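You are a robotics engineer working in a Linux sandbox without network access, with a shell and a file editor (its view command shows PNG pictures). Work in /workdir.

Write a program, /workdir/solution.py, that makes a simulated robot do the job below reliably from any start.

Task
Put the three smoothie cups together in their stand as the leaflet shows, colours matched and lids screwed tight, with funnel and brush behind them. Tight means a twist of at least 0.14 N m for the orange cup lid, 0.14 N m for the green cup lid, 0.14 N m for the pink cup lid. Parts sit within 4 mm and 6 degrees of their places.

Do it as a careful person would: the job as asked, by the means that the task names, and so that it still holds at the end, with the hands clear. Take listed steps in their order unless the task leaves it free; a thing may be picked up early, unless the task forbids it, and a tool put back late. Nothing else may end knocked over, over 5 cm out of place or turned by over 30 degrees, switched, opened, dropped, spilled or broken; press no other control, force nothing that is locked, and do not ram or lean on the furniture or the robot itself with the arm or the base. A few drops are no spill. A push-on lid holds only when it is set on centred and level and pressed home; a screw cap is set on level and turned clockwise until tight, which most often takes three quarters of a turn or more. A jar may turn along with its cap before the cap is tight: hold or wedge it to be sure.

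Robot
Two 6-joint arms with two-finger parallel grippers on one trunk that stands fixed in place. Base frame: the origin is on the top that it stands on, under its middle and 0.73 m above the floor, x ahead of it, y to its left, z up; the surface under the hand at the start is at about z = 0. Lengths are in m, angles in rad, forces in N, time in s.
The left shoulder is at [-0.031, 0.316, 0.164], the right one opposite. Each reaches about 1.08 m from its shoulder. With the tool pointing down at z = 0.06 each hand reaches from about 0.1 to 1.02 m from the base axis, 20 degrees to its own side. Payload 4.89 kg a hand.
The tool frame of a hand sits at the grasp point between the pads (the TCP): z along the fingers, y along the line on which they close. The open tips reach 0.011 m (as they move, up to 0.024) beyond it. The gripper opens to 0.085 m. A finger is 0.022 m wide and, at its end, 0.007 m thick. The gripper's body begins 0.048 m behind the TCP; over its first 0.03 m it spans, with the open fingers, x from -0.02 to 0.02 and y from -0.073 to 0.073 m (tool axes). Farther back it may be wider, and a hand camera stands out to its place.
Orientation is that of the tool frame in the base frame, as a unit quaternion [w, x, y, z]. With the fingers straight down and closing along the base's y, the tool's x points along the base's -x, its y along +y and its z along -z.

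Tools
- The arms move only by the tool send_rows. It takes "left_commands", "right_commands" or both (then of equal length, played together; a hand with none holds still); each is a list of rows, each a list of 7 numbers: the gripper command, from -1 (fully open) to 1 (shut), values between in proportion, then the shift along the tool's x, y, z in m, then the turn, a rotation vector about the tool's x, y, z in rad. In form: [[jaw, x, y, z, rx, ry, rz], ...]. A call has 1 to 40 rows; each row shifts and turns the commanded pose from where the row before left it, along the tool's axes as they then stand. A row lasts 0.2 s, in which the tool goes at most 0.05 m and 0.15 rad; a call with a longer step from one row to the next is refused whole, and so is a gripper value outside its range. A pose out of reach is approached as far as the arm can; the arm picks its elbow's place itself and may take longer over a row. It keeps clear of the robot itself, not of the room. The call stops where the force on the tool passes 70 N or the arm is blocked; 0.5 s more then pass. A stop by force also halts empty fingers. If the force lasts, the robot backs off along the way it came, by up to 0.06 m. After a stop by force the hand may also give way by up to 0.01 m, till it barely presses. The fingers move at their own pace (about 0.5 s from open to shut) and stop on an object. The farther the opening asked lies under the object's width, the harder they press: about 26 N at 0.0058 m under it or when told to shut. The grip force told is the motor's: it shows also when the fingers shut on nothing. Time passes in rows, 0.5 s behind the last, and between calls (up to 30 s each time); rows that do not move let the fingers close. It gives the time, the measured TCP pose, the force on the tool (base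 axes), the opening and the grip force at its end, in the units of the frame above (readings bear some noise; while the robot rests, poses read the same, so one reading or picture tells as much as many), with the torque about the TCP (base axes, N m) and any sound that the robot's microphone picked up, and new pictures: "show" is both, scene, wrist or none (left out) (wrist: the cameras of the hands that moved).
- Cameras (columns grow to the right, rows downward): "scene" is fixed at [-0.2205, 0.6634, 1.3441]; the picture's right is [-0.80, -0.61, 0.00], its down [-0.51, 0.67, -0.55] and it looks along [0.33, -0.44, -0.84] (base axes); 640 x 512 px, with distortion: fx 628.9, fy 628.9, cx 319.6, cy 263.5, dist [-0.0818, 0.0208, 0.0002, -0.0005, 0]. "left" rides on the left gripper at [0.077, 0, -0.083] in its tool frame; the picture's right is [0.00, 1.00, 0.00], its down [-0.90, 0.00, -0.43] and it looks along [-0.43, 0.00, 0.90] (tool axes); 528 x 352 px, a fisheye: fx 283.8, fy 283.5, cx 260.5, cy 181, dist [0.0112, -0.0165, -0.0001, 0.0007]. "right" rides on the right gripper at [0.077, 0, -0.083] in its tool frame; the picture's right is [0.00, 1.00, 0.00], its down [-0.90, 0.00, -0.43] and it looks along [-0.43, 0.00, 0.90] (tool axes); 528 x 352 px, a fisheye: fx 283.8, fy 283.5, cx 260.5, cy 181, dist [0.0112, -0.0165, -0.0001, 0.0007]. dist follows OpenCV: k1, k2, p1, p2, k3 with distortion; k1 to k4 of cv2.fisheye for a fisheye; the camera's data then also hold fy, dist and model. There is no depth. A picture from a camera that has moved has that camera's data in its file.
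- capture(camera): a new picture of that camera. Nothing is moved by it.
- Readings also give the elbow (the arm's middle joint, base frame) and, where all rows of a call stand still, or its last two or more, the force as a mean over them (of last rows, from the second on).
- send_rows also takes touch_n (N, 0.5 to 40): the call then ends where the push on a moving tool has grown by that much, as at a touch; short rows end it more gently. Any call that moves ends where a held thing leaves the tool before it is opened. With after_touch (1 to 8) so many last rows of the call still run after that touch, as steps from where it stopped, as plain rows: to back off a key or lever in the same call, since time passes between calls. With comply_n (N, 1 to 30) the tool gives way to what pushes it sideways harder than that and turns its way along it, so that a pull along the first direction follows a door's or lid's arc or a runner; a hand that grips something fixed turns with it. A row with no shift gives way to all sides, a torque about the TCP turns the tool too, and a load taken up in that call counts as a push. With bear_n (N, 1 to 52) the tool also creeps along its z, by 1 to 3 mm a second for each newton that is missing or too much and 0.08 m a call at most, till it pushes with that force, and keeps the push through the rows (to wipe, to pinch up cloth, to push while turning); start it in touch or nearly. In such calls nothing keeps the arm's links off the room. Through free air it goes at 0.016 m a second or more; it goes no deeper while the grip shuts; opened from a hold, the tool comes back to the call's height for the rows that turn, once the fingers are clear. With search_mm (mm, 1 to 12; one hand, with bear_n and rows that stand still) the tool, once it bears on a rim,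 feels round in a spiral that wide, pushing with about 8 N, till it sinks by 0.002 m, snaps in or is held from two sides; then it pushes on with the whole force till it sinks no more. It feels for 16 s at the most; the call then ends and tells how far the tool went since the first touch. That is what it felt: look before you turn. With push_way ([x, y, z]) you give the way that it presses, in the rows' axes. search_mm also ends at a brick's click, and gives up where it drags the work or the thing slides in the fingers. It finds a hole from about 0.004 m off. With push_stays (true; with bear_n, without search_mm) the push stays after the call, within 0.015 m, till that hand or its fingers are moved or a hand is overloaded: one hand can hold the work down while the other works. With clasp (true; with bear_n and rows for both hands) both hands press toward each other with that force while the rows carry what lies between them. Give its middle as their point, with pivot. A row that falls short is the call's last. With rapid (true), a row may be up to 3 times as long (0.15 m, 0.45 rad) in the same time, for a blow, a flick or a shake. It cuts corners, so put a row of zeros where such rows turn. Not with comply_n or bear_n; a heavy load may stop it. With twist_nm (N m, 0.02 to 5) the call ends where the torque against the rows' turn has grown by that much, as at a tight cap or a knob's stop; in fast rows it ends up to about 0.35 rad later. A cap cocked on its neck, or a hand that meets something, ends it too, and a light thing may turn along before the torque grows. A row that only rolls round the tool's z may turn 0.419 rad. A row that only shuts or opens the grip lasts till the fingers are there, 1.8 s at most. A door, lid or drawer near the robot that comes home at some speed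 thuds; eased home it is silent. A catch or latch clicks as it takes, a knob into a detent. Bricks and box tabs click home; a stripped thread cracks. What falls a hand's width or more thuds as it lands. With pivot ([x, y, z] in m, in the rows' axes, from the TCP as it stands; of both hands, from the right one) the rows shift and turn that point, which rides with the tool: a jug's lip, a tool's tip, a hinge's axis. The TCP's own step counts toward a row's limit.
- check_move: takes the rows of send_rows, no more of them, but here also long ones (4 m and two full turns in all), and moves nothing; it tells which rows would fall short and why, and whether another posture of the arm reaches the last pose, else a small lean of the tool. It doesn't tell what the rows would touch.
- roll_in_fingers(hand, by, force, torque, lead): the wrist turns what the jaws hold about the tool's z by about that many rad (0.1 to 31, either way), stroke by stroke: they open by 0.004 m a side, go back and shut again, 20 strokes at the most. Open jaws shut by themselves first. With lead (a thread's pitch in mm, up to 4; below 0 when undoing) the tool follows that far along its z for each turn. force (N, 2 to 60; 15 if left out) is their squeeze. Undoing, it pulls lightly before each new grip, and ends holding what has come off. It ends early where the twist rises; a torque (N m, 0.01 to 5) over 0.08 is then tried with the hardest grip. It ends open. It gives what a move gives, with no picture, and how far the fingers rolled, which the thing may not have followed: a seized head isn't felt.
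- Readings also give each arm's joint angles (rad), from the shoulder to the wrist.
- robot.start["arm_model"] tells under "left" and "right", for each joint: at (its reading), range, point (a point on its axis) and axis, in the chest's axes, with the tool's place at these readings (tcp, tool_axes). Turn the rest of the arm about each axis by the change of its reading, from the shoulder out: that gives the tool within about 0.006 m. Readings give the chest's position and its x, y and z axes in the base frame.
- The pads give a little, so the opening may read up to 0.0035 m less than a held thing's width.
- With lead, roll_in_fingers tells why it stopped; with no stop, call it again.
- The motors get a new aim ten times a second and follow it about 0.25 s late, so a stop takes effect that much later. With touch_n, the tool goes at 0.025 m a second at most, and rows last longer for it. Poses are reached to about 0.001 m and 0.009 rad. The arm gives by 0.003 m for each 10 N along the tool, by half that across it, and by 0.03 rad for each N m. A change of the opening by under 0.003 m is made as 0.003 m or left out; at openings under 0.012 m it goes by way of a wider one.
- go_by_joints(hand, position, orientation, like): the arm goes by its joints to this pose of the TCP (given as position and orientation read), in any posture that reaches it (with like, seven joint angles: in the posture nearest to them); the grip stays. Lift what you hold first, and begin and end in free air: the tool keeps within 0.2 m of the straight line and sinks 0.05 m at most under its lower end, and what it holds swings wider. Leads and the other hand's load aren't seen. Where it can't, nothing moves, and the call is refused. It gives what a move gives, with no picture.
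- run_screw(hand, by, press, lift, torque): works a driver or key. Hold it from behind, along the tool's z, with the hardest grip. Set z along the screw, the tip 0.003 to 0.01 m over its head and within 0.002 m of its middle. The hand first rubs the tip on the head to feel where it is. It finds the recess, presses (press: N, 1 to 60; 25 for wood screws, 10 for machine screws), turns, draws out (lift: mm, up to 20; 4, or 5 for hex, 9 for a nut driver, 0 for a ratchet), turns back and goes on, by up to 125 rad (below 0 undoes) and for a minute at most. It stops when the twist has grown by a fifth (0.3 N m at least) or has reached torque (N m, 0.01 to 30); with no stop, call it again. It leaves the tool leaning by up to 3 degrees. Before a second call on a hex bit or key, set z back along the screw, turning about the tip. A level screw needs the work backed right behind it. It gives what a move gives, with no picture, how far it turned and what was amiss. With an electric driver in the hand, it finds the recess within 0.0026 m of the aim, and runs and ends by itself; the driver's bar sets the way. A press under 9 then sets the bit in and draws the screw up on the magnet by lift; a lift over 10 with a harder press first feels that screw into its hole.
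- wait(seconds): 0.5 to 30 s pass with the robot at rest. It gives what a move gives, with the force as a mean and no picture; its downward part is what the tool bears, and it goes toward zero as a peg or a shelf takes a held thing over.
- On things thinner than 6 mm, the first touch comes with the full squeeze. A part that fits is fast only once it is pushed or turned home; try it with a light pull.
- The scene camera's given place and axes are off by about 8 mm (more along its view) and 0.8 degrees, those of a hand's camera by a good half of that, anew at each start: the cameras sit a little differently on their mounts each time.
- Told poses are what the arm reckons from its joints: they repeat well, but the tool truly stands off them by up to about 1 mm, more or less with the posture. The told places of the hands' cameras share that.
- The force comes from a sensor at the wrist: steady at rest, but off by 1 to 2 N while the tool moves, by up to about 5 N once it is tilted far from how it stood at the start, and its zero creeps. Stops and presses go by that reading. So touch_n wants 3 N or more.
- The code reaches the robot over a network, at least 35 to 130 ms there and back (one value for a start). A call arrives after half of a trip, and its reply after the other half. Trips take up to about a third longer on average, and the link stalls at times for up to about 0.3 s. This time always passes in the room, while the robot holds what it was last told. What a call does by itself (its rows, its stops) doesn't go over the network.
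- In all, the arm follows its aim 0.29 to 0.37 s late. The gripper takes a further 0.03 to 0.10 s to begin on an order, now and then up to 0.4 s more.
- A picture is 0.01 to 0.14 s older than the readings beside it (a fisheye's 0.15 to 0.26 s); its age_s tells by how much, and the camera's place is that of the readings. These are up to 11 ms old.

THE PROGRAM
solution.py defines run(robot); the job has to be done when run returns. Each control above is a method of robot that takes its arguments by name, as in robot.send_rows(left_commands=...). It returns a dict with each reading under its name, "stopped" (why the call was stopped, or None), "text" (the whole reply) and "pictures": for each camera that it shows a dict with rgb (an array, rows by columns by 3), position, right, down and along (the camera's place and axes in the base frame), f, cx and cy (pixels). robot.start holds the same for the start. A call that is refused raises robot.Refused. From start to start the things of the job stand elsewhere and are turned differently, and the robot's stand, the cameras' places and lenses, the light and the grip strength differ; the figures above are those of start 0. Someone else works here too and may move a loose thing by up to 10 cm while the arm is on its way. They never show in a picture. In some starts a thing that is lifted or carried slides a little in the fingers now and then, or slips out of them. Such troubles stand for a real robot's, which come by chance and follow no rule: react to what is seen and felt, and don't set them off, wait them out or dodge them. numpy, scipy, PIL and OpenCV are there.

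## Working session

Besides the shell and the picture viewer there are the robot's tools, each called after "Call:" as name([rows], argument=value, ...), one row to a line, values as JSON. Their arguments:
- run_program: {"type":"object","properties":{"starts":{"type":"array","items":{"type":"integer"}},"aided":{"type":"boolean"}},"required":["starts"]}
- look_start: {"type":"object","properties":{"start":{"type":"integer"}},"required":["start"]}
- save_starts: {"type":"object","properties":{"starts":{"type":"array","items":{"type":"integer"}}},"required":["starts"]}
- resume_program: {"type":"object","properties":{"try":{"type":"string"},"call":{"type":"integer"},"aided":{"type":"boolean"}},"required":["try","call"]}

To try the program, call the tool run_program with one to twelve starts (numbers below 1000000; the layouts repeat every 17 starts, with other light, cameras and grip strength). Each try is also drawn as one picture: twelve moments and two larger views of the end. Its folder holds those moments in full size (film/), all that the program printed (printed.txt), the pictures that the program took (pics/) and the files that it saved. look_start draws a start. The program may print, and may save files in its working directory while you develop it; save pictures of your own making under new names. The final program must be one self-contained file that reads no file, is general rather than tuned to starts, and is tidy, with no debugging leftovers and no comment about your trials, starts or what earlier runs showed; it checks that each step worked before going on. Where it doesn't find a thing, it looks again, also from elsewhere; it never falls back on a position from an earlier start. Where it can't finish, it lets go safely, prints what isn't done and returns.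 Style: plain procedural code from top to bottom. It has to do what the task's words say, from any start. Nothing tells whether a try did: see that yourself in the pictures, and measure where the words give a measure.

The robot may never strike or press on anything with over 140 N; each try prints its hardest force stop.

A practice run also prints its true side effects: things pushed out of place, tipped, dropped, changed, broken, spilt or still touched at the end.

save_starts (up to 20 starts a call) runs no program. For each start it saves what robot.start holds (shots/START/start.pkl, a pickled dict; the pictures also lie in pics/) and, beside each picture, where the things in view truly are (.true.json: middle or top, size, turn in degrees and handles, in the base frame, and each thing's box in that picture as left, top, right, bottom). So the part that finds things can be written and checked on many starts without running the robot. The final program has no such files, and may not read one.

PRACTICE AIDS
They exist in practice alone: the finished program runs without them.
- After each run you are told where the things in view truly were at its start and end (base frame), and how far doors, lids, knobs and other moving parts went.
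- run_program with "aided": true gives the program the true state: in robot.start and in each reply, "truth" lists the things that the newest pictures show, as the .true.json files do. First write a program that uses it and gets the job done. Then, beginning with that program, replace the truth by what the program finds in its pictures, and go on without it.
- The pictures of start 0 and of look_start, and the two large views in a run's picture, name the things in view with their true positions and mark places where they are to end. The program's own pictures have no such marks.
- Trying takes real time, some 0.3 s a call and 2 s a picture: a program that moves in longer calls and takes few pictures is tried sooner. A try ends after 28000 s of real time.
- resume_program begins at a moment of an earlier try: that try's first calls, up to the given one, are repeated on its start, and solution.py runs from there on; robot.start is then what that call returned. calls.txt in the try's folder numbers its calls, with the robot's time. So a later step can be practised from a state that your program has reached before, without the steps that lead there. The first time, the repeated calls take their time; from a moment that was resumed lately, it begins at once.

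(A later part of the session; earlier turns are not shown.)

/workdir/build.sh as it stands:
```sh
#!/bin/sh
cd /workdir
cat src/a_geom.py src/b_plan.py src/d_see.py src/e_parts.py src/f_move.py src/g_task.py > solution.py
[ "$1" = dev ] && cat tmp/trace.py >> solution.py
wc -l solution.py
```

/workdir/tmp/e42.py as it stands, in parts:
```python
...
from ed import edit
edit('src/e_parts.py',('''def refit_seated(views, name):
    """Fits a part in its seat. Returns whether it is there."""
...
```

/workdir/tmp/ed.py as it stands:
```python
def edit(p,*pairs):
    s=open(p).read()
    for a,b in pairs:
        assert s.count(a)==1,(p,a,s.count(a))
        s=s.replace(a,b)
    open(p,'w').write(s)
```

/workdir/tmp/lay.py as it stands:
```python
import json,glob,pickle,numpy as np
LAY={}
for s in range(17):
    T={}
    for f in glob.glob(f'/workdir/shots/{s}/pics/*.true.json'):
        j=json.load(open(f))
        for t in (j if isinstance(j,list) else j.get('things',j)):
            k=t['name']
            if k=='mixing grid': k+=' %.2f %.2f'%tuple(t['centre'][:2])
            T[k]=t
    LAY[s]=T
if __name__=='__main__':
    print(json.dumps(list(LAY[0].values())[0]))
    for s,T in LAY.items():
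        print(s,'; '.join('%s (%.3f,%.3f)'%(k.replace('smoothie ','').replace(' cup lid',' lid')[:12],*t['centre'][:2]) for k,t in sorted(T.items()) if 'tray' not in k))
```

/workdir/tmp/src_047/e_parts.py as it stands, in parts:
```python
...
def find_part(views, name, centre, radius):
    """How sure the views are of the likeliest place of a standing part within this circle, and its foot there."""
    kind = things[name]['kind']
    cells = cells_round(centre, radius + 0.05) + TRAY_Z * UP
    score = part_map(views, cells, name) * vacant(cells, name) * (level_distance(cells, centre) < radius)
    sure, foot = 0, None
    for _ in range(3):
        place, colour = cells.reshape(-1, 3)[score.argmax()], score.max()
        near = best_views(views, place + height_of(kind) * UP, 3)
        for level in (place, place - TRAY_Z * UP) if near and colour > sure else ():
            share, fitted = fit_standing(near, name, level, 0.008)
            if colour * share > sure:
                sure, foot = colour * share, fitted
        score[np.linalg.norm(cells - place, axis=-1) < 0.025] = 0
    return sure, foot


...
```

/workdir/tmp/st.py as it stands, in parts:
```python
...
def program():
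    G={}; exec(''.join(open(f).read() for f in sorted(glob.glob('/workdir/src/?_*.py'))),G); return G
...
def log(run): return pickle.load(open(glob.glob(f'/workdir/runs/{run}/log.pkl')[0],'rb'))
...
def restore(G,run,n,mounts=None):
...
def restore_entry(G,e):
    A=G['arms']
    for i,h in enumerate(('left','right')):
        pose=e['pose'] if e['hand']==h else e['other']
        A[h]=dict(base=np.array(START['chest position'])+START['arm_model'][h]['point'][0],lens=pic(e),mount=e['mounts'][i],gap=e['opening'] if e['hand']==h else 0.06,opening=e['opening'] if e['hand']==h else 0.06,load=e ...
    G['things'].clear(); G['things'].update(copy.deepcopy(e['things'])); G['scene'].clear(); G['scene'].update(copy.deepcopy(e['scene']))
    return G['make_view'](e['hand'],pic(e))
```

View /workdir/tmp/a.png

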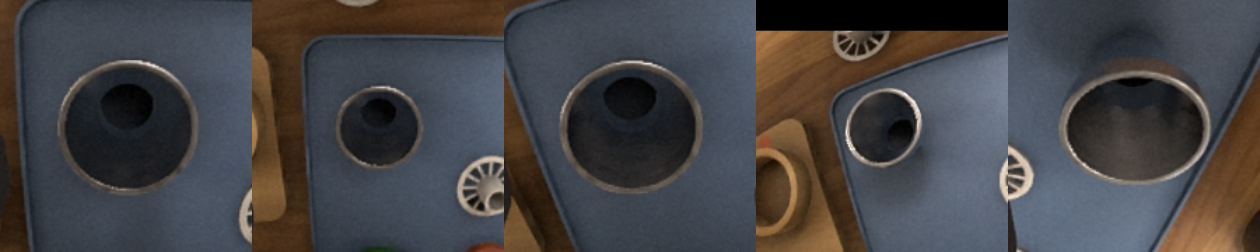

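```bash
cd /workdir && cat > tmp/t_fun20.py <<'E'
import sys,glob,os; sys.path.insert(0,'tmp')
import st, numpy as np
G=st.program(); part=int(sys.argv[1]); out=[]
runs=[os.path.basename(os.path.dirname(p)) for p in sorted(glob.glob('runs/04[67]*/log.pkl'))][part::2]
fs=G['fit_standing']; seen=[]
def spy(*a): r=fs(*a); seen.append(r); return r
G['fit_standing']=spy
for run in runs:
    L=st.log(run); first=[x for x in L if x['things']['funnel']['foot'] is not None][0]['things']['funnel']['foot']
    for n,e in list(enumerate(L))[1:60:3]:
        if e['load'] or 'stand' not in e['scene']: continue
        v=st.restore_entry(G,e)
        for k,t in G['things'].items():
            if not t['seated']: t['foot']=None
        c,ax=G['camera_of'](v); look=np.clip(c-ax[:,2]*c[2]/ax[2,2],[0.1,-0.5,0],[0.5,0.7,0])
        seen.clear(); G['find_part']([v],'funnel',look,0.22)
        t=[t for t in e['truth'] if 'filling funnel' in t['name']]; true=np.array(t[0]['centre']) if t else first
        for s,f in seen: out.append((G['level_distance'](f,true)<0.02,s,run,n,f))
for pos in (True,False):
    x=np.array([o[1] for o in out if o[0]==pos]); print(pos,len(x),np.percentile(x,[5,25,50,75,95,99,100]).round(2))
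print([(round(o[1],2),o[2],o[3],o[4].round(3).tolist()) for o in sorted(out,key=lambda o:-o[1]) if not o[0]][:4])
E
export OMP_NUM_THREADS=1; python3 tmp/t_fun20.py 0 > tmp/f1.txt & python3 tmp/t_fun20.py 1 > tmp/f2.txt; wait; cat tmp/f1.txt tmp/f2.txt
```

```text
True 34 [0.46 0.53 0.83 0.92 0.99 1.   1.  ]
False 724 [0.1  0.19 0.25 0.32 0.39 0.48 0.72]
[(np.float64(0.72), '046_start156', 58, [0.255, -0.186, 0.0]), (np.float64(0.65), '046_start1003', 52, [0.259, 0.247, 0.0]), (np.float64(0.58), '047_start171', 58, [0.278, 0.236, 0.005]), (np.float64(0.54), '047_start169', 58, [0.188, -0.071, 0.0])]
True 42 [0.46 0.56 0.85 0.95 1.   1.   1.  ]
False 734 [0.12 0.22 0.28 0.35 0.43 0.52 0.62]
[(np.float64(0.62), '047_start164', 58, [0.336, 0.062, 0.005]), (np.float64(0.6), '046_start153', 52, [0.258, 0.247, 0.0]), (np.float64(0.57), '047_start168', 13, [0.291, 0.467, 0.0]), (np.float64(0.57), '046_start157', 28, [0.239, -0.041, 0.0])]
```

```bash
cd /workdir && cat > tmp/e43.py <<'E'
import sys; sys.path.insert(0,'tmp')
from ed import edit
edit('src/e_parts.py',('''            if colour * share > sure:
                sure, foot = colour * share, fitted
        score[np.linalg.norm(cells - place''','''            plain_rim = kind == 'funnel' and share > 0.85  # Its steel takes on the colour of the light.
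            fit = share * max(colour, 0.4 * plain_rim)
            if fit > sure:
                sure, foot = fit, fitted
        score[np.linalg.norm(cells - place'''))
E
python3 tmp/e43.py; cat > tmp/t_near.py <<'E'
import re,glob,collections,numpy as np
SURE={'cup':0.18,'grid':0.3,'lid':0.4,'funnel':0.3,'straw':0.25,'brush':0.28}
S=collections.defaultdict(list)
for p in sorted(glob.glob('runs/0[34]*/trace.txt')):
    L=open(p).read().split('\n'); name=None
    for i,l in enumerate(L):
        m=re.match(r' *take (.*) (left|right) ',l)
        if m: name=m[1]
        m=name and re.match(r' *find_part \(view\d+\) '+name+r' \[(.*?)\] 0.012 -> \(([\d.]+),(.*)\)',l)
        if m:
            kind=name.split()[-1]; r=float(m[2])/SURE[kind]; old=np.array(m[1].split(),float)
            if r<0.75:
                nxt=[x for x in L[i+1:i+400] if re.match(r' *find_part \(view\d+\) '+name+r' \[(.*?)\] 0.012',x)][:1]
                d=nxt and np.linalg.norm(np.array(re.search(r'\[(.*?)\]',nxt[0])[1].split(),float)-old)
                if d!=[] and d<0.01: print('lost in place',p.split('/')[1],name,round(r,2))
            else: S[kind].append(r)
            name=None
for k,v in S.items(): print(k,len(v),np.percentile(v,[0,2,10,50]).round(2))
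E
python3 tmp/t_near.py 2>&1 | tail -30; cat >> tmp/t_170.py <<'E'
for n in (31,32,34,37,40,45):
    v=st.restore(G,run,n); print(n,G['find_part']([v],'funnel',f,0.012),G['find_part']([v],'funnel',f,0.22))
E
python3 tmp/t_170.py | tail -6
```

```text
Traceback (most recent call last):
  File "/workdir/tmp/t_near.py", line 15, in <module>
    if d!=[] and d<0.01: print('lost in place',p.split('/')[1],name,round(r,2))
       ^^^^^
ValueError: The truth value of an empty array is ambiguous. Use `array.size > 0` to check that an array is not empty.
31 (np.float64(0.38811881188118813), array([0.256, 0.316, 0.005])) (np.float64(0.1424594562931478), array([0.287, 0.488, 0.   ]))
32 (np.float64(0.37623762376237624), array([0.256, 0.316, 0.005])) (np.float64(0.37227722772277233), array([0.256, 0.316, 0.005]))
34 (np.float64(0.4), array([0.256, 0.316, 0.005])) (np.float64(0.1414115564341793), array([0.28 , 0.485, 0.005]))
37 (np.float64(0.37623762376237624), array([0.256, 0.315, 0.005])) (np.float64(0.1440175026861568), array([0.282, 0.489, 0.005]))
40 (np.float64(0.38415841584158417), array([0.256, 0.316, 0.005])) (np.float64(0.1194884492651339), array([0.284, 0.497, 0.   ]))
45 (np.float64(0.38811881188118813), array([0.256, 0.316, 0.005])) (np.float64(0.09704767394581348), array([0.291, 0.479, 0.   ]))
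```

```bash
cd /workdir && sed -i 's/if d!=\[\] and d<0.01/if nxt and d<0.01/' tmp/t_near.py && python3 tmp/t_near.py 2>&1 | tail -30
```

```text
lost in place 032_start130 funnel 0.01
lost in place 034_start145 orange cup 0.18
lost in place 047_start170 funnel 0.35
lost in place 047_start170 funnel 0.54
lost in place 047_start170 funnel 0.38
lost in place 047_start170 funnel 0.4
lost in place 047_start170 funnel 0.5
funnel 55 [0.99 1.11 1.3  1.69]
brush 57 [0.8  0.91 1.09 2.04]
cup 143 [1.53 1.77 2.   2.33]
grid 152 [1.08 1.35 1.83 2.22]
lid 144 [1.7  1.73 1.8  1.9 ]
straw 146 [0.86 1.88 2.09 2.66]
```

```bash
cd /workdir && ./build.sh && mkdir -p tmp/src_048 && cp src/*.py tmp/src_048/ && cp solution.py tmp/solution_048.py && awk 'length>125' solution.py; python3 - <<'E'
import ast,re
s=open('solution.py').read(); t=ast.parse(s)
names=[n.name for n in t.body if isinstance(n,ast.FunctionDef)]
for n in t.body:
    if isinstance(n,ast.Assign): names+=[x.id for tg in n.targets for x in ast.walk(tg) if isinstance(x,ast.Name) and isinstance(x.ctx,ast.Store)]
    if isinstance(n,(ast.Import,ast.ImportFrom)): names+=[(a.asname or a.name) for a in n.names]
print('unused:',[n for n in names if len(re.findall(r'\b'+n+r'\b',s))<2])
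print('suspect:',re.findall(r'(?i).*\b(?:truth|pickle|debug|open\(|imwrite|sleep|todo|start \d+)\b.*',s))
E
grep -n "print(" solution.py; head -22 solution.py; OMP_NUM_THREADS=1 python3 tmp/fake.py 0 | tail -1; md5sum solution.py
```

```text
1745 solution.py
unused: []
suspect: []
1737:        print('A move was refused:', refusal)
1745:    print('Not done: ' + ', '.join(undone) if undone else 'All parts are in place and the lids are tight.')
from itertools import product

import cv2
import numpy as np
from scipy.optimize import least_squares, linear_sum_assignment
from scipy.spatial.transform import Rotation

HANDS = ('left', 'right')
OTHER = {'left': 'right', 'right': 'left'}
SIDE = {'left': -1, 'right': 1}
COLOURS = ('orange', 'green', 'pink')
GRIDS = ('first grid', 'second grid', 'third grid')
UP = np.array([0.0, 0.0, 1.0])

# The arms. Joints: pan, lift, elbow, wrist flex, wrist swing, wrist roll.
UPPER_ARM, FOREARM, WRIST_SIDE, WRIST_LINK, HAND_LENGTH = 0.425, 0.392, 0.134, 0.1, 0.242
JOINT_LOW = np.array([-2.9, -1.55, 0.3, -1.0, 0.5, -2.85])
JOINT_HIGH = np.array([2.9, 1.85, 2.76, 4.6, 2.64, 2.85])
OPEN = 0.085

# The room: wall, shelf above the table, trays, camera mast (from, to, radius).
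WALL_X, SHELF_X, SHELF_Z, TRAY_Z = 0.72, 0.36, 0.715, 0.005
0 17s survey views 12 OK t 554 calls 367 views 89  
e1ea2385046ce8eda8309f2e9fc359c7  solution.py
```

Call:
run_program(starts=[1012,1013,1014,1015,1016,1017,1018,1019,1020,1021,1022,1023])

```text
start 1012: the program ran to its end; ended at 763 s after 423 calls; force stops 0; side effects: none; picture: runs/048_start1012/film.png
truly, at the start (base frame, m): smoothie cup stand middle [0.263, 0.134, 0.026], turned -87.0 degrees; orange smoothie cup middle [0.355, 0.465, 0.063], turned -90.0 degrees; mixing grid middle [0.262, 0.548, 0.021], turned 16.0 degrees; orange smoothie straw middle [0.172, -0.097, 0.091], turned -86.0 degrees; green smoothie cup middle [0.355, 0.365, 0.063], turned -90.0 degrees; mixing grid middle [0.1, 0.541, 0.016], turned -89.0 degrees; green smoothie straw middle [0.182, -0.236, 0.091], turned -86.0 degrees; pink smoothie cup middle [0.355, 0.565, 0.063], turned -90.0 degrees; mixing grid middle [0.255, 0.445, 0.021], turned -90.0 degrees; pink smoothie straw middle [0.177, -0.166, 0.091], turned -86.0 degrees; filling funnel middle [0.223, 0.353, 0.032], turned -172.0 degrees; straw brush middle [0.186, -0.306, 0.082], turned -86.0 degrees; orange cup lid middle [0.291, -0.299, 0.024], turned -86.0 degrees; green cup lid middle [0.284, -0.078, 0.024], turned 87.0 degrees; pink cup lid middle [0.334, -0.191, 0.024], turned -86.0 degrees; smoothie cup fittings tray middle [0.274, -0.195, 0.025], turned -86.0 degrees
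truly, at the end (base frame, m): smoothie cup stand middle [0.263, 0.134, 0.026], turned -87.0 degrees; orange smoothie straw middle [0.241, 0.224, 0.107], turned -72.0 degrees; green smoothie cup middle [0.247, 0.134, 0.073], turned -166.0 degrees; green smoothie straw middle [0.246, 0.134, 0.107], turned -42.0 degrees; pink smoothie cup middle [0.252, 0.044, 0.073], turned -162.0 degrees; pink smoothie straw middle [0.252, 0.043, 0.107], turned -71.0 degrees; filling funnel middle [0.313, 0.183, 0.042], turned -159.0 degrees; straw brush middle [0.318, 0.093, 0.092], turned -57.0 degrees; orange cup lid middle [0.241, 0.224, 0.137], turned -106.0 degrees; green cup lid middle [0.247, 0.134, 0.137], turned 13.0 degrees; pink cup lid middle [0.252, 0.044, 0.137], turned -146.0 degrees; smoothie cup leaflet middle [0.545, 0.156, 0.133], turned -90.0 degrees; juicing machine parts tray middle [0.518, 0.468, 0.745], turned 90.0 degrees; juicing machine lid middle [0.61, 0.395, 0.786], turned 90.0 degrees; juicing bowl middle [0.444, 0.403, 0.788], turned 90.0 degrees; juicing machine fittings tray middle [0.518, -0.168, 0.745], turned 90.0 degrees
All parts are in place and the lids are tight.

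start 1013: the program ran to its end; ended at 729 s after 424 calls; force stops 0; side effects: none; picture: runs/048_start1013/film.png
truly, at the start (base frame, m): smoothie cup stand middle [0.335, 0.066, 0.026], turned 3.0 degrees; orange smoothie cup middle [0.411, 0.415, 0.063], turned -91.0 degrees; mixing grid middle [0.313, 0.527, 0.021], turned -91.0 degrees; orange smoothie straw middle [0.22, -0.124, 0.091], turned -95.0 degrees; green smoothie cup middle [0.409, 0.315, 0.063], turned -91.0 degrees; mixing grid middle [0.092, 0.315, 0.016], turned 179.0 degrees; green smoothie straw middle [0.207, -0.264, 0.091], turned -95.0 degrees; pink smoothie cup middle [0.413, 0.515, 0.063], turned -91.0 degrees; mixing grid middle [0.31, 0.397, 0.021], turned -91.0 degrees; pink smoothie straw middle [0.213, -0.194, 0.091], turned -95.0 degrees; filling funnel middle [0.254, 0.318, 0.032], turned -91.0 degrees; straw brush middle [0.2, -0.333, 0.082], turned -95.0 degrees; orange cup lid middle [0.305, -0.343, 0.024], turned -95.0 degrees; green cup lid middle [0.324, -0.134, 0.024], turned -95.0 degrees; pink cup lid middle [0.364, -0.243, 0.024], turned -95.0 degrees; smoothie cup parts tray middle [0.336, 0.417, 0.005], turned -91.0 degrees
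truly, at the end (base frame, m): smoothie cup stand middle [0.335, 0.066, 0.026], turned 3.0 degrees; orange smoothie cup middle [0.248, 0.045, 0.073], turned -149.0 degrees; orange smoothie straw middle [0.248, 0.045, 0.107], turned -80.0 degrees; green smoothie cup middle [0.337, 0.05, 0.073], turned -86.0 degrees; green smoothie straw middle [0.337, 0.049, 0.107], turned -64.0 degrees; pink smoothie cup middle [0.426, 0.054, 0.073], turned -156.0 degrees; pink smoothie straw middle [0.426, 0.055, 0.107], turned -81.0 degrees; filling funnel middle [0.288, 0.117, 0.042], turned -106.0 degrees; straw brush middle [0.378, 0.121, 0.092], turned -51.0 degrees; orange cup lid middle [0.248, 0.045, 0.137], turned -108.0 degrees; green cup lid middle [0.337, 0.05, 0.137], turned -168.0 degrees; pink cup lid middle [0.426, 0.054, 0.137], turned -160.0 degrees; smoothie cup leaflet middle [0.593, 0.18, 0.133], turned -90.0 degrees; juicing machine parts tray middle [0.568, 0.418, 0.745], turned 90.0 degrees; smoothie cup parts tray middle [0.336, 0.417, 0.005], turned -91.0 degrees; juicing machine fittings tray middle [0.568, -0.218, 0.745], turned 90.0 degrees
All parts are in place and the lids are tight.

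start 1014: the program ran to its end; ended at 765 s after 435 calls; force stops 0; side effects: none; picture: runs/048_start1014/film.png
truly, at the start (base frame, m): smoothie cup stand middle [0.302, 0.204, 0.026], turned -91.0 degrees; orange smoothie cup middle [0.405, 0.515, 0.063], turned -90.0 degrees; mixing grid middle [0.305, 0.625, 0.021], turned -90.0 degrees; orange smoothie straw middle [0.221, -0.015, 0.091], turned -94.0 degrees; green smoothie cup middle [0.421, 0.416, 0.063], turned -3.0 degrees; mixing grid middle [0.145, 0.584, 0.016], turned -8.0 degrees; green smoothie straw middle [0.211, -0.154, 0.091], turned -94.0 degrees; pink smoothie cup middle [0.392, 0.621, 0.063], turned 94.0 degrees; mixing grid middle [0.305, 0.495, 0.021], turned -90.0 degrees; pink smoothie straw middle [0.216, -0.084, 0.091], turned -94.0 degrees; filling funnel middle [0.289, 0.402, 0.032], turned 165.0 degrees; straw brush middle [0.207, -0.224, 0.082], turned -94.0 degrees; orange cup lid middle [0.311, -0.231, 0.024], turned -94.0 degrees; green cup lid middle [0.326, -0.022, 0.024], turned -94.0 degrees; pink cup lid middle [0.385, -0.134, 0.024], turned -138.0 degrees; feed hopper middle [0.465, 0.608, 0.767], turned 90.0 degrees
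truly, at the end (base frame, m): smoothie cup stand middle [0.302, 0.204, 0.026], turned -91.0 degrees; orange smoothie cup middle [0.288, 0.295, 0.073], turned -73.0 degrees; orange smoothie straw middle [0.289, 0.296, 0.107], turned -79.0 degrees; green smoothie cup middle [0.286, 0.205, 0.073], turned -93.0 degrees; green smoothie straw middle [0.287, 0.206, 0.107], turned -64.0 degrees; pink smoothie cup middle [0.285, 0.116, 0.073], turned 22.0 degrees; pink smoothie straw middle [0.286, 0.115, 0.107], turned -79.0 degrees; filling funnel middle [0.356, 0.249, 0.042], turned 149.0 degrees; straw brush middle [0.354, 0.158, 0.092], turned -34.0 degrees; orange cup lid middle [0.288, 0.295, 0.137], turned -137.0 degrees; green cup lid middle [0.286, 0.206, 0.137], turned -167.0 degrees; pink cup lid middle [0.285, 0.116, 0.137], turned 165.0 degrees; smoothie cup leaflet middle [0.606, 0.205, 0.133], turned -90.0 degrees; juicing machine parts tray middle [0.568, 0.518, 0.745], turned 90.0 degrees; juicing bowl middle [0.494, 0.453, 0.788], turned 90.0 degrees; smoothie cup parts tray middle [0.33, 0.515, 0.005], turned -90.0 degrees
All parts are in place and the lids are tight.

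start 1015: the program ran to its end; ended at 755 s after 427 calls; force stops 0; side effects: none; picture: runs/048_start1015/film.png
truly, at the start (base frame, m): smoothie cup stand middle [0.271, 0.178, 0.026], turned -98.0 degrees; orange smoothie cup middle [0.408, 0.525, 0.063], turned -91.0 degrees; mixing grid middle [0.31, 0.636, 0.021], turned -91.0 degrees; orange smoothie straw middle [0.218, -0.057, 0.091], turned -88.0 degrees; green smoothie cup middle [0.407, 0.425, 0.063], turned -91.0 degrees; mixing grid middle [0.244, 0.572, 0.021], turned -91.0 degrees; green smoothie straw middle [0.223, -0.197, 0.091], turned -88.0 degrees; pink smoothie cup middle [0.407, 0.637, 0.063], turned 16.0 degrees; mixing grid middle [0.325, 0.505, 0.021], turned 7.0 degrees; pink smoothie straw middle [0.221, -0.127, 0.091], turned -88.0 degrees; filling funnel middle [0.252, 0.427, 0.032], turned -91.0 degrees; straw brush middle [0.226, -0.267, 0.082], turned -88.0 degrees; orange cup lid middle [0.331, -0.263, 0.024], turned -88.0 degrees; green cup lid middle [0.339, -0.038, 0.024], turned 101.0 degrees; pink cup lid middle [0.377, -0.156, 0.024], turned -88.0 degrees; smoothie cup parts tray middle [0.333, 0.526, 0.005], turned -91.0 degrees
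truly, at the end (base frame, m): smoothie cup stand middle [0.271, 0.178, 0.026], turned -98.0 degrees; orange smoothie cup middle [0.266, 0.271, 0.073], turned -103.0 degrees; orange smoothie straw middle [0.266, 0.27, 0.107], turned -74.0 degrees; green smoothie cup middle [0.255, 0.181, 0.073], turned -176.0 degrees; green smoothie straw middle [0.254, 0.181, 0.107], turned -57.0 degrees; pink smoothie cup middle [0.243, 0.092, 0.073], turned -61.0 degrees; pink smoothie straw middle [0.242, 0.092, 0.107], turned -73.0 degrees; filling funnel middle [0.33, 0.215, 0.042], turned -106.0 degrees; straw brush middle [0.318, 0.127, 0.092], turned -43.0 degrees; orange cup lid middle [0.266, 0.271, 0.137], turned -117.0 degrees; green cup lid middle [0.255, 0.181, 0.137], turned 47.0 degrees; pink cup lid middle [0.243, 0.092, 0.137], turned -135.0 degrees; smoothie cup leaflet middle [0.599, 0.134, 0.133], turned -89.0 degrees; juicing machine parts tray middle [0.568, 0.518, 0.745], turned 90.0 degrees; juicing bowl middle [0.494, 0.453, 0.788], turned 90.0 degrees; smoothie cup parts tray middle [0.333, 0.526, 0.005], turned -91.0 degrees
All parts are in place and the lids are tight.

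start 1016: the program ran to its end; ended at 721 s after 422 calls; force stops 0; side effects: none; picture: runs/048_start1016/film.png
truly, at the start (base frame, m): smoothie cup stand middle [0.338, 0.083, 0.026], turned -80.0 degrees; orange smoothie cup middle [0.413, 0.438, 0.063], turned -88.0 degrees; mixing grid middle [0.31, 0.545, 0.021], turned -88.0 degrees; orange smoothie straw middle [0.226, -0.138, 0.091], turned -94.0 degrees; green smoothie cup middle [0.416, 0.338, 0.063], turned -88.0 degrees; mixing grid middle [0.148, 0.266, 0.016], turned 122.0 degrees; green smoothie straw middle [0.216, -0.278, 0.091], turned -94.0 degrees; pink smoothie cup middle [0.411, 0.538, 0.063], turned -88.0 degrees; mixing grid middle [0.314, 0.416, 0.021], turned -88.0 degrees; pink smoothie straw middle [0.221, -0.208, 0.091], turned -94.0 degrees; filling funnel middle [0.261, 0.334, 0.032], turned -88.0 degrees; straw brush middle [0.211, -0.348, 0.082], turned -94.0 degrees; orange cup lid middle [0.316, -0.355, 0.024], turned -94.0 degrees; green cup lid middle [0.331, -0.146, 0.024], turned -94.0 degrees; pink cup lid middle [0.373, -0.254, 0.024], turned -94.0 degrees; smoothie cup leaflet middle [0.604, 0.073, 0.133], turned -90.0 degrees
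truly, at the end (base frame, m): smoothie cup stand middle [0.338, 0.083, 0.026], turned -80.0 degrees; orange smoothie cup middle [0.307, 0.17, 0.073], turned -147.0 degrees; orange smoothie straw middle [0.308, 0.169, 0.107], turned -64.0 degrees; green smoothie cup middle [0.322, 0.081, 0.073], turned -144.0 degrees; green smoothie straw middle [0.322, 0.082, 0.107], turned -49.0 degrees; pink smoothie cup middle [0.337, -0.008, 0.073], turned -144.0 degrees; pink smoothie straw middle [0.337, -0.009, 0.107], turned -79.0 degrees; filling funnel middle [0.382, 0.137, 0.042], turned -118.0 degrees; straw brush middle [0.398, 0.047, 0.092], turned -50.0 degrees; orange cup lid middle [0.307, 0.17, 0.137], turned -106.0 degrees; green cup lid middle [0.322, 0.081, 0.137], turned -163.0 degrees; pink cup lid middle [0.337, -0.008, 0.137], turned -134.0 degrees; juicing machine parts tray middle [0.568, 0.418, 0.745], turned 90.0 degrees; smoothie cup leaflet middle [0.604, 0.073, 0.133], turned -90.0 degrees; smoothie cup parts tray middle [0.338, 0.436, 0.005], turned -88.0 degrees; juicing machine fittings tray middle [0.568, -0.218, 0.745], turned 90.0 degrees
All parts are in place and the lids are tight.

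start 1017: the program ran to its end; ended at 800 s after 477 calls; force stops 0; side effects: none; picture: runs/048_start1017/film.png
truly, at the start (base frame, m): smoothie cup stand middle [0.25, 0.188, 0.026], turned -88.0 degrees; orange smoothie cup middle [0.407, 0.504, 0.063], turned 71.0 degrees; mixing grid middle [0.305, 0.625, 0.021], turned -90.0 degrees; orange smoothie straw middle [0.229, -0.039, 0.091], turned -88.0 degrees; green smoothie cup middle [0.405, 0.415, 0.063], turned -90.0 degrees; mixing grid middle [0.105, 0.602, 0.016], turned -54.0 degrees; green smoothie straw middle [0.233, -0.179, 0.091], turned -88.0 degrees; pink smoothie cup middle [0.405, 0.615, 0.063], turned -90.0 degrees; mixing grid middle [0.305, 0.495, 0.021], turned -90.0 degrees; pink smoothie straw middle [0.231, -0.109, 0.091], turned -88.0 degrees; filling funnel middle [0.25, 0.415, 0.032], turned -90.0 degrees; straw brush middle [0.235, -0.249, 0.082], turned -88.0 degrees; orange cup lid middle [0.34, -0.246, 0.024], turned -88.0 degrees; green cup lid middle [0.334, -0.036, 0.024], turned -88.0 degrees; pink cup lid middle [0.387, -0.139, 0.024], turned -88.0 degrees; smoothie cup leaflet middle [0.595, 0.221, 0.133], turned -88.0 degrees
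truly, at the end (base frame, m): smoothie cup stand middle [0.251, 0.188, 0.026], turned -88.0 degrees; orange smoothie cup middle [0.231, 0.279, 0.073], turned 90.0 degrees; orange smoothie straw middle [0.231, 0.28, 0.107], turned -73.0 degrees; green smoothie cup middle [0.234, 0.189, 0.073], turned -178.0 degrees; green smoothie straw middle [0.235, 0.19, 0.107], turned -58.0 degrees; pink smoothie cup middle [0.237, 0.099, 0.073], turned -160.0 degrees; pink smoothie straw middle [0.236, 0.099, 0.107], turned -74.0 degrees; filling funnel middle [0.301, 0.235, 0.042], turned -105.0 degrees; straw brush middle [0.306, 0.145, 0.092], turned -28.0 degrees; orange cup lid middle [0.231, 0.279, 0.137], turned -129.0 degrees; green cup lid middle [0.234, 0.189, 0.137], turned -162.0 degrees; pink cup lid middle [0.237, 0.099, 0.137], turned -143.0 degrees; smoothie cup leaflet middle [0.595, 0.221, 0.133], turned -88.0 degrees; juicing machine parts tray middle [0.568, 0.518, 0.745], turned 90.0 degrees; juicing bowl middle [0.494, 0.453, 0.788], turned 90.0 degrees; smoothie cup parts tray middle [0.33, 0.515, 0.005], turned -90.0 degrees
All parts are in place and the lids are tight.

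start 1018: the program ran to its end; ended at 815 s after 479 calls; force stops 0; side effects: none; picture: runs/048_start1018/film.png
truly, at the start (base frame, m): smoothie cup stand middle [0.279, 0.189, 0.026], turned -94.0 degrees; orange smoothie cup middle [0.408, 0.505, 0.063], turned 108.0 degrees; mixing grid middle [0.322, 0.59, 0.021], turned -91.0 degrees; orange smoothie straw middle [0.23, -0.027, 0.091], turned -93.0 degrees; green smoothie cup middle [0.403, 0.387, 0.063], turned -4.0 degrees; mixing grid middle [0.151, 0.517, 0.016], turned -5.0 degrees; green smoothie straw middle [0.224, -0.167, 0.091], turned -93.0 degrees; pink smoothie cup middle [0.405, 0.615, 0.063], turned -90.0 degrees; mixing grid middle [0.305, 0.495, 0.021], turned -90.0 degrees; pink smoothie straw middle [0.227, -0.097, 0.091], turned -93.0 degrees; filling funnel middle [0.25, 0.415, 0.032], turned -90.0 degrees; straw brush middle [0.221, -0.237, 0.082], turned -93.0 degrees; orange cup lid middle [0.326, -0.241, 0.024], turned -93.0 degrees; green cup lid middle [0.335, -0.032, 0.024], turned -93.0 degrees; pink cup lid middle [0.38, -0.139, 0.024], turned -93.0 degrees; smoothie cup parts tray middle [0.33, 0.515, 0.005], turned -90.0 degrees
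truly, at the end (base frame, m): smoothie cup stand middle [0.279, 0.19, 0.026], turned -94.0 degrees; orange smoothie cup middle [0.268, 0.282, 0.073], turned 36.0 degrees; orange smoothie straw middle [0.268, 0.283, 0.107], turned -77.0 degrees; green smoothie cup middle [0.262, 0.192, 0.073], turned 165.0 degrees; green smoothie straw middle [0.263, 0.193, 0.107], turned -63.0 degrees; pink smoothie cup middle [0.257, 0.103, 0.073], turned -162.0 degrees; pink smoothie straw middle [0.256, 0.103, 0.107], turned -78.0 degrees; filling funnel middle [0.334, 0.231, 0.042], turned -105.0 degrees; straw brush middle [0.329, 0.142, 0.092], turned -32.0 degrees; orange cup lid middle [0.268, 0.282, 0.137], turned -132.0 degrees; green cup lid middle [0.262, 0.192, 0.137], turned -163.0 degrees; pink cup lid middle [0.257, 0.103, 0.137], turned -150.0 degrees; smoothie cup leaflet middle [0.604, 0.259, 0.133], turned -88.0 degrees; juicing machine parts tray middle [0.568, 0.518, 0.745], turned 90.0 degrees; juicing bowl middle [0.494, 0.453, 0.788], turned 90.0 degrees; smoothie cup parts tray middle [0.332, 0.516, 0.005], turned -90.0 degrees
All parts are in place and the lids are tight.

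start 1019: the program ran to its end; ended at 748 s after 423 calls; force stops 0; side effects: none; picture: runs/048_start1019/film.png
truly, at the start (base frame, m): smoothie cup stand middle [0.225, 0.11, 0.026], turned -96.0 degrees; orange smoothie cup middle [0.362, 0.438, 0.063], turned -91.0 degrees; mixing grid middle [0.275, 0.502, 0.021], turned 86.0 degrees; orange smoothie straw middle [0.19, -0.116, 0.091], turned -94.0 degrees; green smoothie cup middle [0.361, 0.338, 0.063], turned -91.0 degrees; mixing grid middle [0.198, 0.485, 0.021], turned -91.0 degrees; green smoothie straw middle [0.179, -0.256, 0.091], turned -94.0 degrees; pink smoothie cup middle [0.364, 0.538, 0.063], turned -91.0 degrees; mixing grid middle [0.259, 0.403, 0.021], turned -179.0 degrees; pink smoothie straw middle [0.185, -0.186, 0.091], turned -94.0 degrees; filling funnel middle [0.233, 0.322, 0.032], turned 118.0 degrees; straw brush middle [0.174, -0.325, 0.082], turned -94.0 degrees; orange cup lid middle [0.279, -0.333, 0.024], turned -94.0 degrees; green cup lid middle [0.295, -0.124, 0.024], turned -94.0 degrees; pink cup lid middle [0.336, -0.233, 0.024], turned -94.0 degrees; smoothie cup parts tray middle [0.287, 0.439, 0.005], turned -91.0 degrees
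truly, at the end (base frame, m): smoothie cup stand middle [0.225, 0.11, 0.026], turned -96.0 degrees; orange smoothie cup middle [0.219, 0.203, 0.073], turned -165.0 degrees; orange smoothie straw middle [0.22, 0.203, 0.107], turned -78.0 degrees; green smoothie cup middle [0.21, 0.113, 0.073], turned -166.0 degrees; green smoothie straw middle [0.21, 0.112, 0.107], turned -65.0 degrees; pink smoothie cup middle [0.2, 0.024, 0.073], turned -169.0 degrees; pink smoothie straw middle [0.199, 0.024, 0.107], turned -64.0 degrees; filling funnel middle [0.282, 0.149, 0.042], turned 118.0 degrees; straw brush middle [0.273, 0.061, 0.092], turned -64.0 degrees; orange cup lid middle [0.219, 0.203, 0.137], turned -153.0 degrees; green cup lid middle [0.21, 0.113, 0.137], turned -151.0 degrees; pink cup lid middle [0.2, 0.024, 0.137], turned -134.0 degrees; smoothie cup leaflet middle [0.555, 0.14, 0.133], turned -87.0 degrees; juicing machine parts tray middle [0.518, 0.418, 0.745], turned 90.0 degrees; juicing machine fittings tray middle [0.518, -0.218, 0.745], turned 90.0 degrees; juicing bowl middle [0.444, 0.353, 0.788], turned 90.0 degrees
All parts are in place and the lids are tight.

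start 1020: the program ran to its end; ended at 745 s after 420 calls; force stops 0; side effects: none; picture: runs/048_start1020/film.png
truly, at the start (base frame, m): smoothie cup stand middle [0.284, 0.099, 0.026], turned -87.0 degrees; orange smoothie cup middle [0.411, 0.416, 0.063], turned -90.0 degrees; mixing grid middle [0.31, 0.525, 0.021], turned -90.0 degrees; orange smoothie straw middle [0.225, -0.131, 0.091], turned -96.0 degrees; green smoothie cup middle [0.411, 0.316, 0.063], turned -90.0 degrees; mixing grid middle [0.146, 0.299, 0.016], turned 156.0 degrees; green smoothie straw middle [0.211, -0.27, 0.091], turned -96.0 degrees; pink smoothie cup middle [0.41, 0.516, 0.063], turned -90.0 degrees; mixing grid middle [0.324, 0.411, 0.021], turned 60.0 degrees; pink smoothie straw middle [0.218, -0.201, 0.091], turned -96.0 degrees; filling funnel middle [0.256, 0.315, 0.032], turned -90.0 degrees; straw brush middle [0.204, -0.34, 0.082], turned -96.0 degrees; orange cup lid middle [0.308, -0.351, 0.024], turned -96.0 degrees; green cup lid middle [0.33, -0.142, 0.024], turned -96.0 degrees; pink cup lid middle [0.369, -0.252, 0.024], turned -96.0 degrees; smoothie cup leaflet middle [0.599, 0.078, 0.133], turned -88.0 degrees
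truly, at the end (base frame, m): smoothie cup stand middle [0.285, 0.099, 0.026], turned -87.0 degrees; orange smoothie cup middle [0.263, 0.189, 0.073], turned -147.0 degrees; orange smoothie straw middle [0.263, 0.189, 0.107], turned -66.0 degrees; green smoothie cup middle [0.269, 0.099, 0.073], turned -162.0 degrees; green smoothie straw middle [0.269, 0.099, 0.107], turned -36.0 degrees; pink smoothie cup middle [0.274, 0.009, 0.073], turned -148.0 degrees; pink smoothie straw middle [0.273, 0.008, 0.107], turned -78.0 degrees; filling funnel middle [0.335, 0.147, 0.042], turned -120.0 degrees; straw brush middle [0.34, 0.058, 0.092], turned -52.0 degrees; orange cup lid middle [0.263, 0.189, 0.137], turned -108.0 degrees; green cup lid middle [0.269, 0.099, 0.137], turned -153.0 degrees; pink cup lid middle [0.274, 0.009, 0.137], turned -138.0 degrees; smoothie cup leaflet middle [0.599, 0.078, 0.133], turned -88.0 degrees; juicing machine parts tray middle [0.568, 0.418, 0.745], turned 90.0 degrees; smoothie cup parts tray middle [0.336, 0.416, 0.005], turned -90.0 degrees; juicing machine fittings tray middle [0.568, -0.218, 0.745], turned 90.0 degrees
All parts are in place and the lids are tight.

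start 1021: the program ran to its end; ended at 761 s after 424 calls; force stops 0; side effects: none; picture: runs/048_start1021/film.png
truly, at the start (base frame, m): smoothie cup stand middle [0.289, 0.092, 0.026], turned -91.0 degrees; orange smoothie cup middle [0.371, 0.403, 0.063], turned 16.0 degrees; mixing grid middle [0.255, 0.525, 0.021], turned -90.0 degrees; orange smoothie straw middle [0.193, -0.117, 0.091], turned -92.0 degrees; green smoothie cup middle [0.355, 0.315, 0.063], turned -90.0 degrees; mixing grid middle [0.109, 0.284, 0.016], turned 90.0 degrees; green smoothie straw middle [0.189, -0.257, 0.091], turned -92.0 degrees; pink smoothie cup middle [0.355, 0.515, 0.063], turned -90.0 degrees; mixing grid middle [0.272, 0.406, 0.021], turned -5.0 degrees; pink smoothie straw middle [0.191, -0.187, 0.091], turned -92.0 degrees; filling funnel middle [0.226, 0.323, 0.032], turned 9.0 degrees; straw brush middle [0.186, -0.326, 0.082], turned -92.0 degrees; orange cup lid middle [0.291, -0.33, 0.024], turned -92.0 degrees; green cup lid middle [0.298, -0.12, 0.024], turned -92.0 degrees; pink cup lid middle [0.345, -0.227, 0.024], turned -92.0 degrees; smoothie cup fittings tray middle [0.285, -0.225, 0.025], turned -92.0 degrees
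truly, at the end (base frame, m): smoothie cup stand middle [0.289, 0.093, 0.026], turned -91.0 degrees; orange smoothie cup middle [0.275, 0.184, 0.073], turned -53.0 degrees; orange smoothie straw middle [0.275, 0.183, 0.107], turned -76.0 degrees; green smoothie cup middle [0.273, 0.094, 0.073], turned -179.0 degrees; green smoothie straw middle [0.273, 0.093, 0.107], turned -47.0 degrees; pink smoothie cup middle [0.271, 0.004, 0.073], turned -161.0 degrees; pink smoothie straw middle [0.27, 0.003, 0.107], turned -78.0 degrees; filling funnel middle [0.343, 0.136, 0.042], turned 7.0 degrees; straw brush middle [0.341, 0.046, 0.092], turned -62.0 degrees; orange cup lid middle [0.275, 0.184, 0.137], turned -133.0 degrees; green cup lid middle [0.273, 0.094, 0.137], turned -151.0 degrees; pink cup lid middle [0.271, 0.004, 0.137], turned -147.0 degrees; smoothie cup leaflet middle [0.546, 0.096, 0.133], turned -89.0 degrees; juicing machine parts tray middle [0.518, 0.418, 0.745], turned 90.0 degrees; juicing machine fittings tray middle [0.518, -0.218, 0.745], turned 90.0 degrees; juicing machine lid middle [0.61, 0.345, 0.786], turned 90.0 degrees
All parts are in place and the lids are tight.

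start 1022: the program ran to its end; ended at 154 s after 79 calls; force stops 0; side effects: none; picture: runs/048_start1022/film.png
truly, at the start (base frame, m): smoothie cup stand middle [0.247, -0.002, 0.026], turned -93.0 degrees; orange smoothie cup middle [0.39, 0.294, 0.063], turned 87.0 degrees; mixing grid middle [0.305, 0.425, 0.021], turned -90.0 degrees; orange smoothie straw middle [0.225, -0.233, 0.091], turned -92.0 degrees; green smoothie cup middle [0.413, 0.196, 0.063], turned -79.0 degrees; mixing grid middle [0.089, 0.254, 0.016], turned 61.0 degrees; green smoothie straw middle [0.221, -0.373, 0.091], turned -92.0 degrees; pink smoothie cup middle [0.405, 0.415, 0.063], turned -90.0 degrees; mixing grid middle [0.305, 0.295, 0.021], turned -90.0 degrees; pink smoothie straw middle [0.223, -0.303, 0.091], turned -92.0 degrees; filling funnel middle [0.25, 0.215, 0.032], turned -90.0 degrees; straw brush middle [0.219, -0.443, 0.082], turned -92.0 degrees; orange cup lid middle [0.338, -0.458, 0.024], turned -150.0 degrees; green cup lid middle [0.33, -0.237, 0.024], turned -92.0 degrees; pink cup lid middle [0.377, -0.343, 0.024], turned -92.0 degrees; smoothie cup parts tray middle [0.33, 0.315, 0.005], turned -90.0 degrees
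truly, at the end (base frame, m): smoothie cup stand middle [0.247, -0.002, 0.026], turned -93.0 degrees; orange smoothie cup middle [0.39, 0.294, 0.063], turned 87.0 degrees; mixing grid middle [0.305, 0.425, 0.021], turned -90.0 degrees; orange smoothie straw middle [0.225, -0.233, 0.091], turned -92.0 degrees; green smoothie cup middle [0.413, 0.196, 0.063], turned -79.0 degrees; mixing grid middle [0.089, 0.254, 0.016], turned 61.0 degrees; green smoothie straw middle [0.221, -0.373, 0.091], turned -92.0 degrees; pink smoothie cup middle [0.405, 0.415, 0.063], turned -90.0 degrees; mixing grid middle [0.305, 0.295, 0.021], turned -90.0 degrees; pink smoothie straw middle [0.223, -0.303, 0.091], turned -92.0 degrees; filling funnel middle [0.302, 0.039, 0.042], turned -121.0 degrees; straw brush middle [0.219, -0.443, 0.082], turned -92.0 degrees; orange cup lid middle [0.338, -0.458, 0.024], turned -150.0 degrees; green cup lid middle [0.33, -0.237, 0.024], turned -92.0 degrees; pink cup lid middle [0.377, -0.343, 0.024], turned -92.0 degrees; juicing machine fittings tray middle [0.568, -0.318, 0.745], turned 90.0 degrees
Not done: orange lid not in place, green lid not in place, pink lid not in place, orange straw not in place, green straw not in place, pink straw not in place, orange cup not in place, green cup not in place, pink cup not in place, brush not in place, first grid not in place, second grid not in place, third grid not in place, orange lid not tight, green lid not tight, pink lid not tight

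start 1023: the program ran to its end; ended at 721 s after 424 calls; force stops 0; side effects: none; picture: runs/048_start1023/film.png
truly, at the start (base frame, m): smoothie cup stand middle [0.28, 0.0, 0.026], turned -90.0 degrees; orange smoothie cup middle [0.405, 0.315, 0.063], turned -90.0 degrees; mixing grid middle [0.317, 0.401, 0.021], turned -169.0 degrees; orange smoothie straw middle [0.204, -0.241, 0.091], turned -82.0 degrees; green smoothie cup middle [0.405, 0.215, 0.063], turned -90.0 degrees; mixing grid middle [0.094, 0.25, 0.016], turned 46.0 degrees; green smoothie straw middle [0.222, -0.38, 0.091], turned -82.0 degrees; pink smoothie cup middle [0.405, 0.415, 0.063], turned -90.0 degrees; mixing grid middle [0.305, 0.295, 0.021], turned -90.0 degrees; pink smoothie straw middle [0.213, -0.31, 0.091], turned -82.0 degrees; filling funnel middle [0.263, 0.198, 0.032], turned 2.0 degrees; straw brush middle [0.231, -0.449, 0.082], turned -82.0 degrees; orange cup lid middle [0.335, -0.435, 0.024], turned -82.0 degrees; green cup lid middle [0.308, -0.227, 0.024], turned -82.0 degrees; pink cup lid middle [0.371, -0.324, 0.024], turned -82.0 degrees; smoothie cup fittings tray middle [0.312, -0.332, 0.025], turned -82.0 degrees
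truly, at the end (base frame, m): smoothie cup stand middle [0.28, 0.0, 0.026], turned -90.0 degrees; orange smoothie cup middle [0.264, 0.092, 0.073], turned -131.0 degrees; orange smoothie straw middle [0.263, 0.091, 0.107], turned -38.0 degrees; green smoothie cup middle [0.264, 0.001, 0.073], turned -102.0 degrees; green smoothie straw middle [0.265, 0.001, 0.107], turned -62.0 degrees; pink smoothie cup middle [0.264, -0.089, 0.073], turned -148.0 degrees; pink smoothie straw middle [0.263, -0.089, 0.107], turned 173.0 degrees; filling funnel middle [0.333, 0.046, 0.042], turned 0.0 degrees; straw brush middle [0.334, -0.044, 0.092], turned -70.0 degrees; orange cup lid middle [0.264, 0.092, 0.137], turned -153.0 degrees; green cup lid middle [0.264, 0.001, 0.137], turned -155.0 degrees; pink cup lid middle [0.264, -0.089, 0.137], turned -124.0 degrees; juicing machine fittings tray middle [0.568, -0.318, 0.745], turned 90.0 degrees; juicing machine parts tray middle [0.568, 0.318, 0.745], turned 90.0 degrees; smoothie cup parts tray middle [0.33, 0.315, 0.005], turned -90.0 degrees; smoothie cup fittings tray middle [0.312, -0.332, 0.025], turned -82.0 degrees
All parts are in place and the lids are tight.
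```

```bash
cd /workdir && ls runs/048_start1022 runs/048_start1022/pics | tr '\n' ' ' | cut -c1-900; echo; sed -n '36,80p' runs/048_start1022/calls.txt | cut -c1-170
```

```text
runs/048_start1022: calls.txt film film.png pics printed.txt solution.py  runs/048_start1022/pics: 000_left.json 000_left.png 000_right.json 000_right.png 000_scene.json 000_scene.png 003_left.json 003_left.png 007_left.json 007_left.png 011_left.json 011_left.png 014_right.json 014_right.png 018_right.json 018_right.png 022_right.json 022_right.png 026_right.json 026_right.png 030_right.json 030_right.png 034_right.json 034_right.png 039_left.json 039_left.png 043_left.json 043_left.png 047_left.json 047_left.png 051_right.json 051_right.png 054_left.json 054_left.png 058_right.json 058_right.png 062_left.json 062_left.png 066_left.json 066_left.png 071_left.json 071_left.png 076_left.json 076_left.png 080_left.json 080_left.png 084_left.json 084_left.png 091_left.json 091_left.png 094_left.json 094_left.png 

36 66.8 s send_rows
37 66.9 s capture
38 89.1 s send_rows
39 90.2 s send_rows
40 90.2 s capture
41 91.9 s send_rows
42 92.9 s send_rows
43 93.0 s capture
44 97.3 s send_rows
45 98.3 s send_rows
46 98.4 s capture
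47 102.2 s send_rows
48 103.2 s send_rows
49 103.3 s capture
50 110.6 s send_rows
51 111.7 s send_rows
52 111.7 s capture
53 115.7 s send_rows
54 121.2 s send_rows
55 122.3 s send_rows
56 122.3 s capture
57 123.3 s send_rows
58 126.0 s send_rows
59 127.9 s send_rows
60 127.9 s capture
61 129.1 s send_rows
62 131.0 s send_rows
63 132.0 s send_rows
64 132.1 s capture
65 134.1 s send_rows
66 135.1 s send_rows
67 135.2 s capture
68 136.9 s send_rows
69 139.3 s send_rows
70 140.5 s send_rows
71 141.6 s send_rows
72 142.7 s send_rows
73 142.7 s capture
74 146.5 s send_rows
75 147.8 s send_rows
76 147.8 s capture
77 152.1 s send_rows
78 153.0 s send_rows
79 153.9 s send_rows
```

View /workdir/runs/048_start1022/film.png

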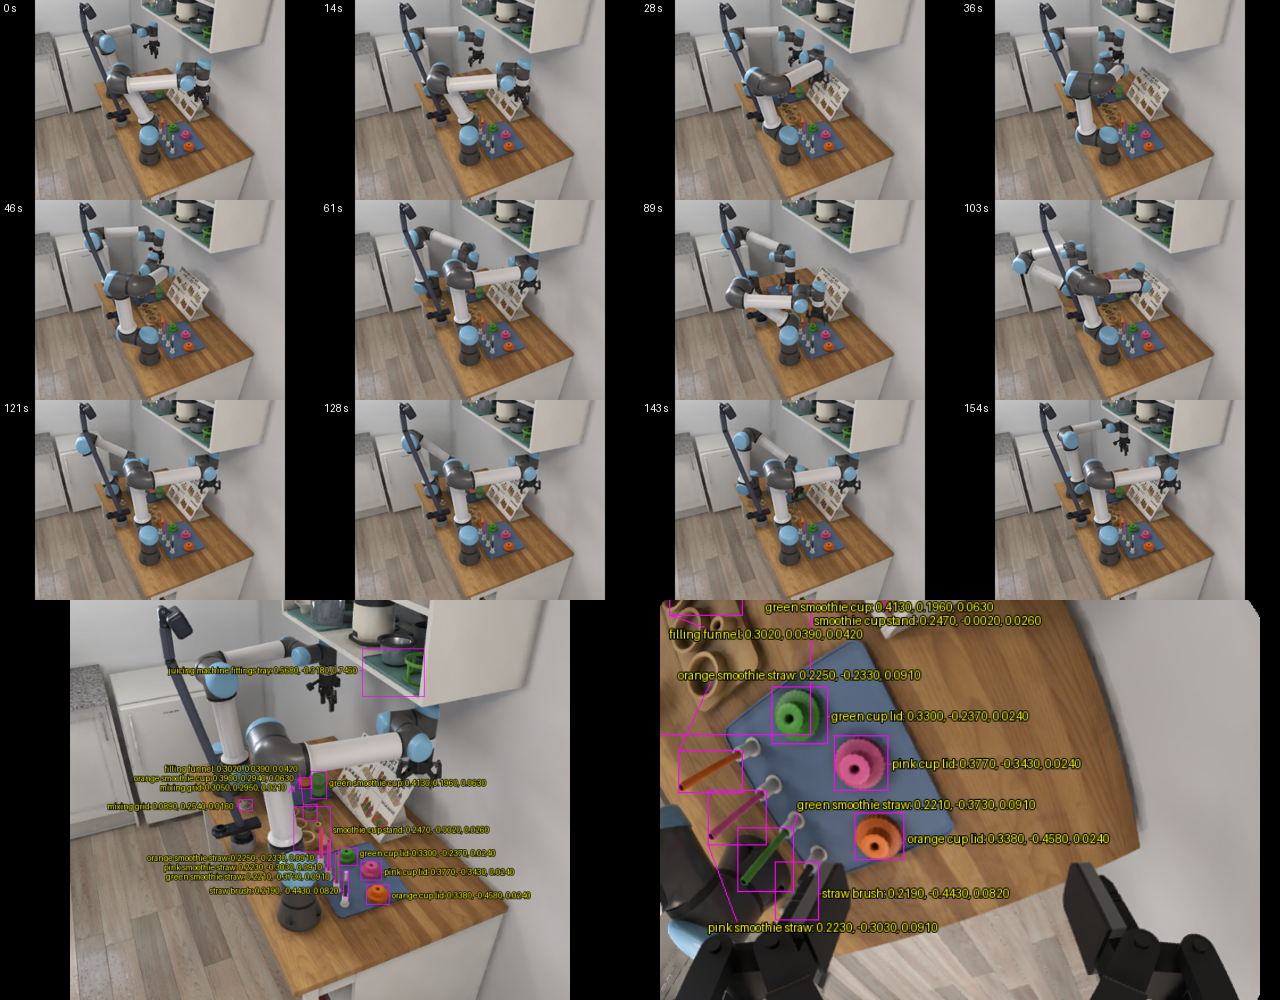

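```bash
cd /workdir && ./build.sh dev
```

```text
1813 solution.py
```

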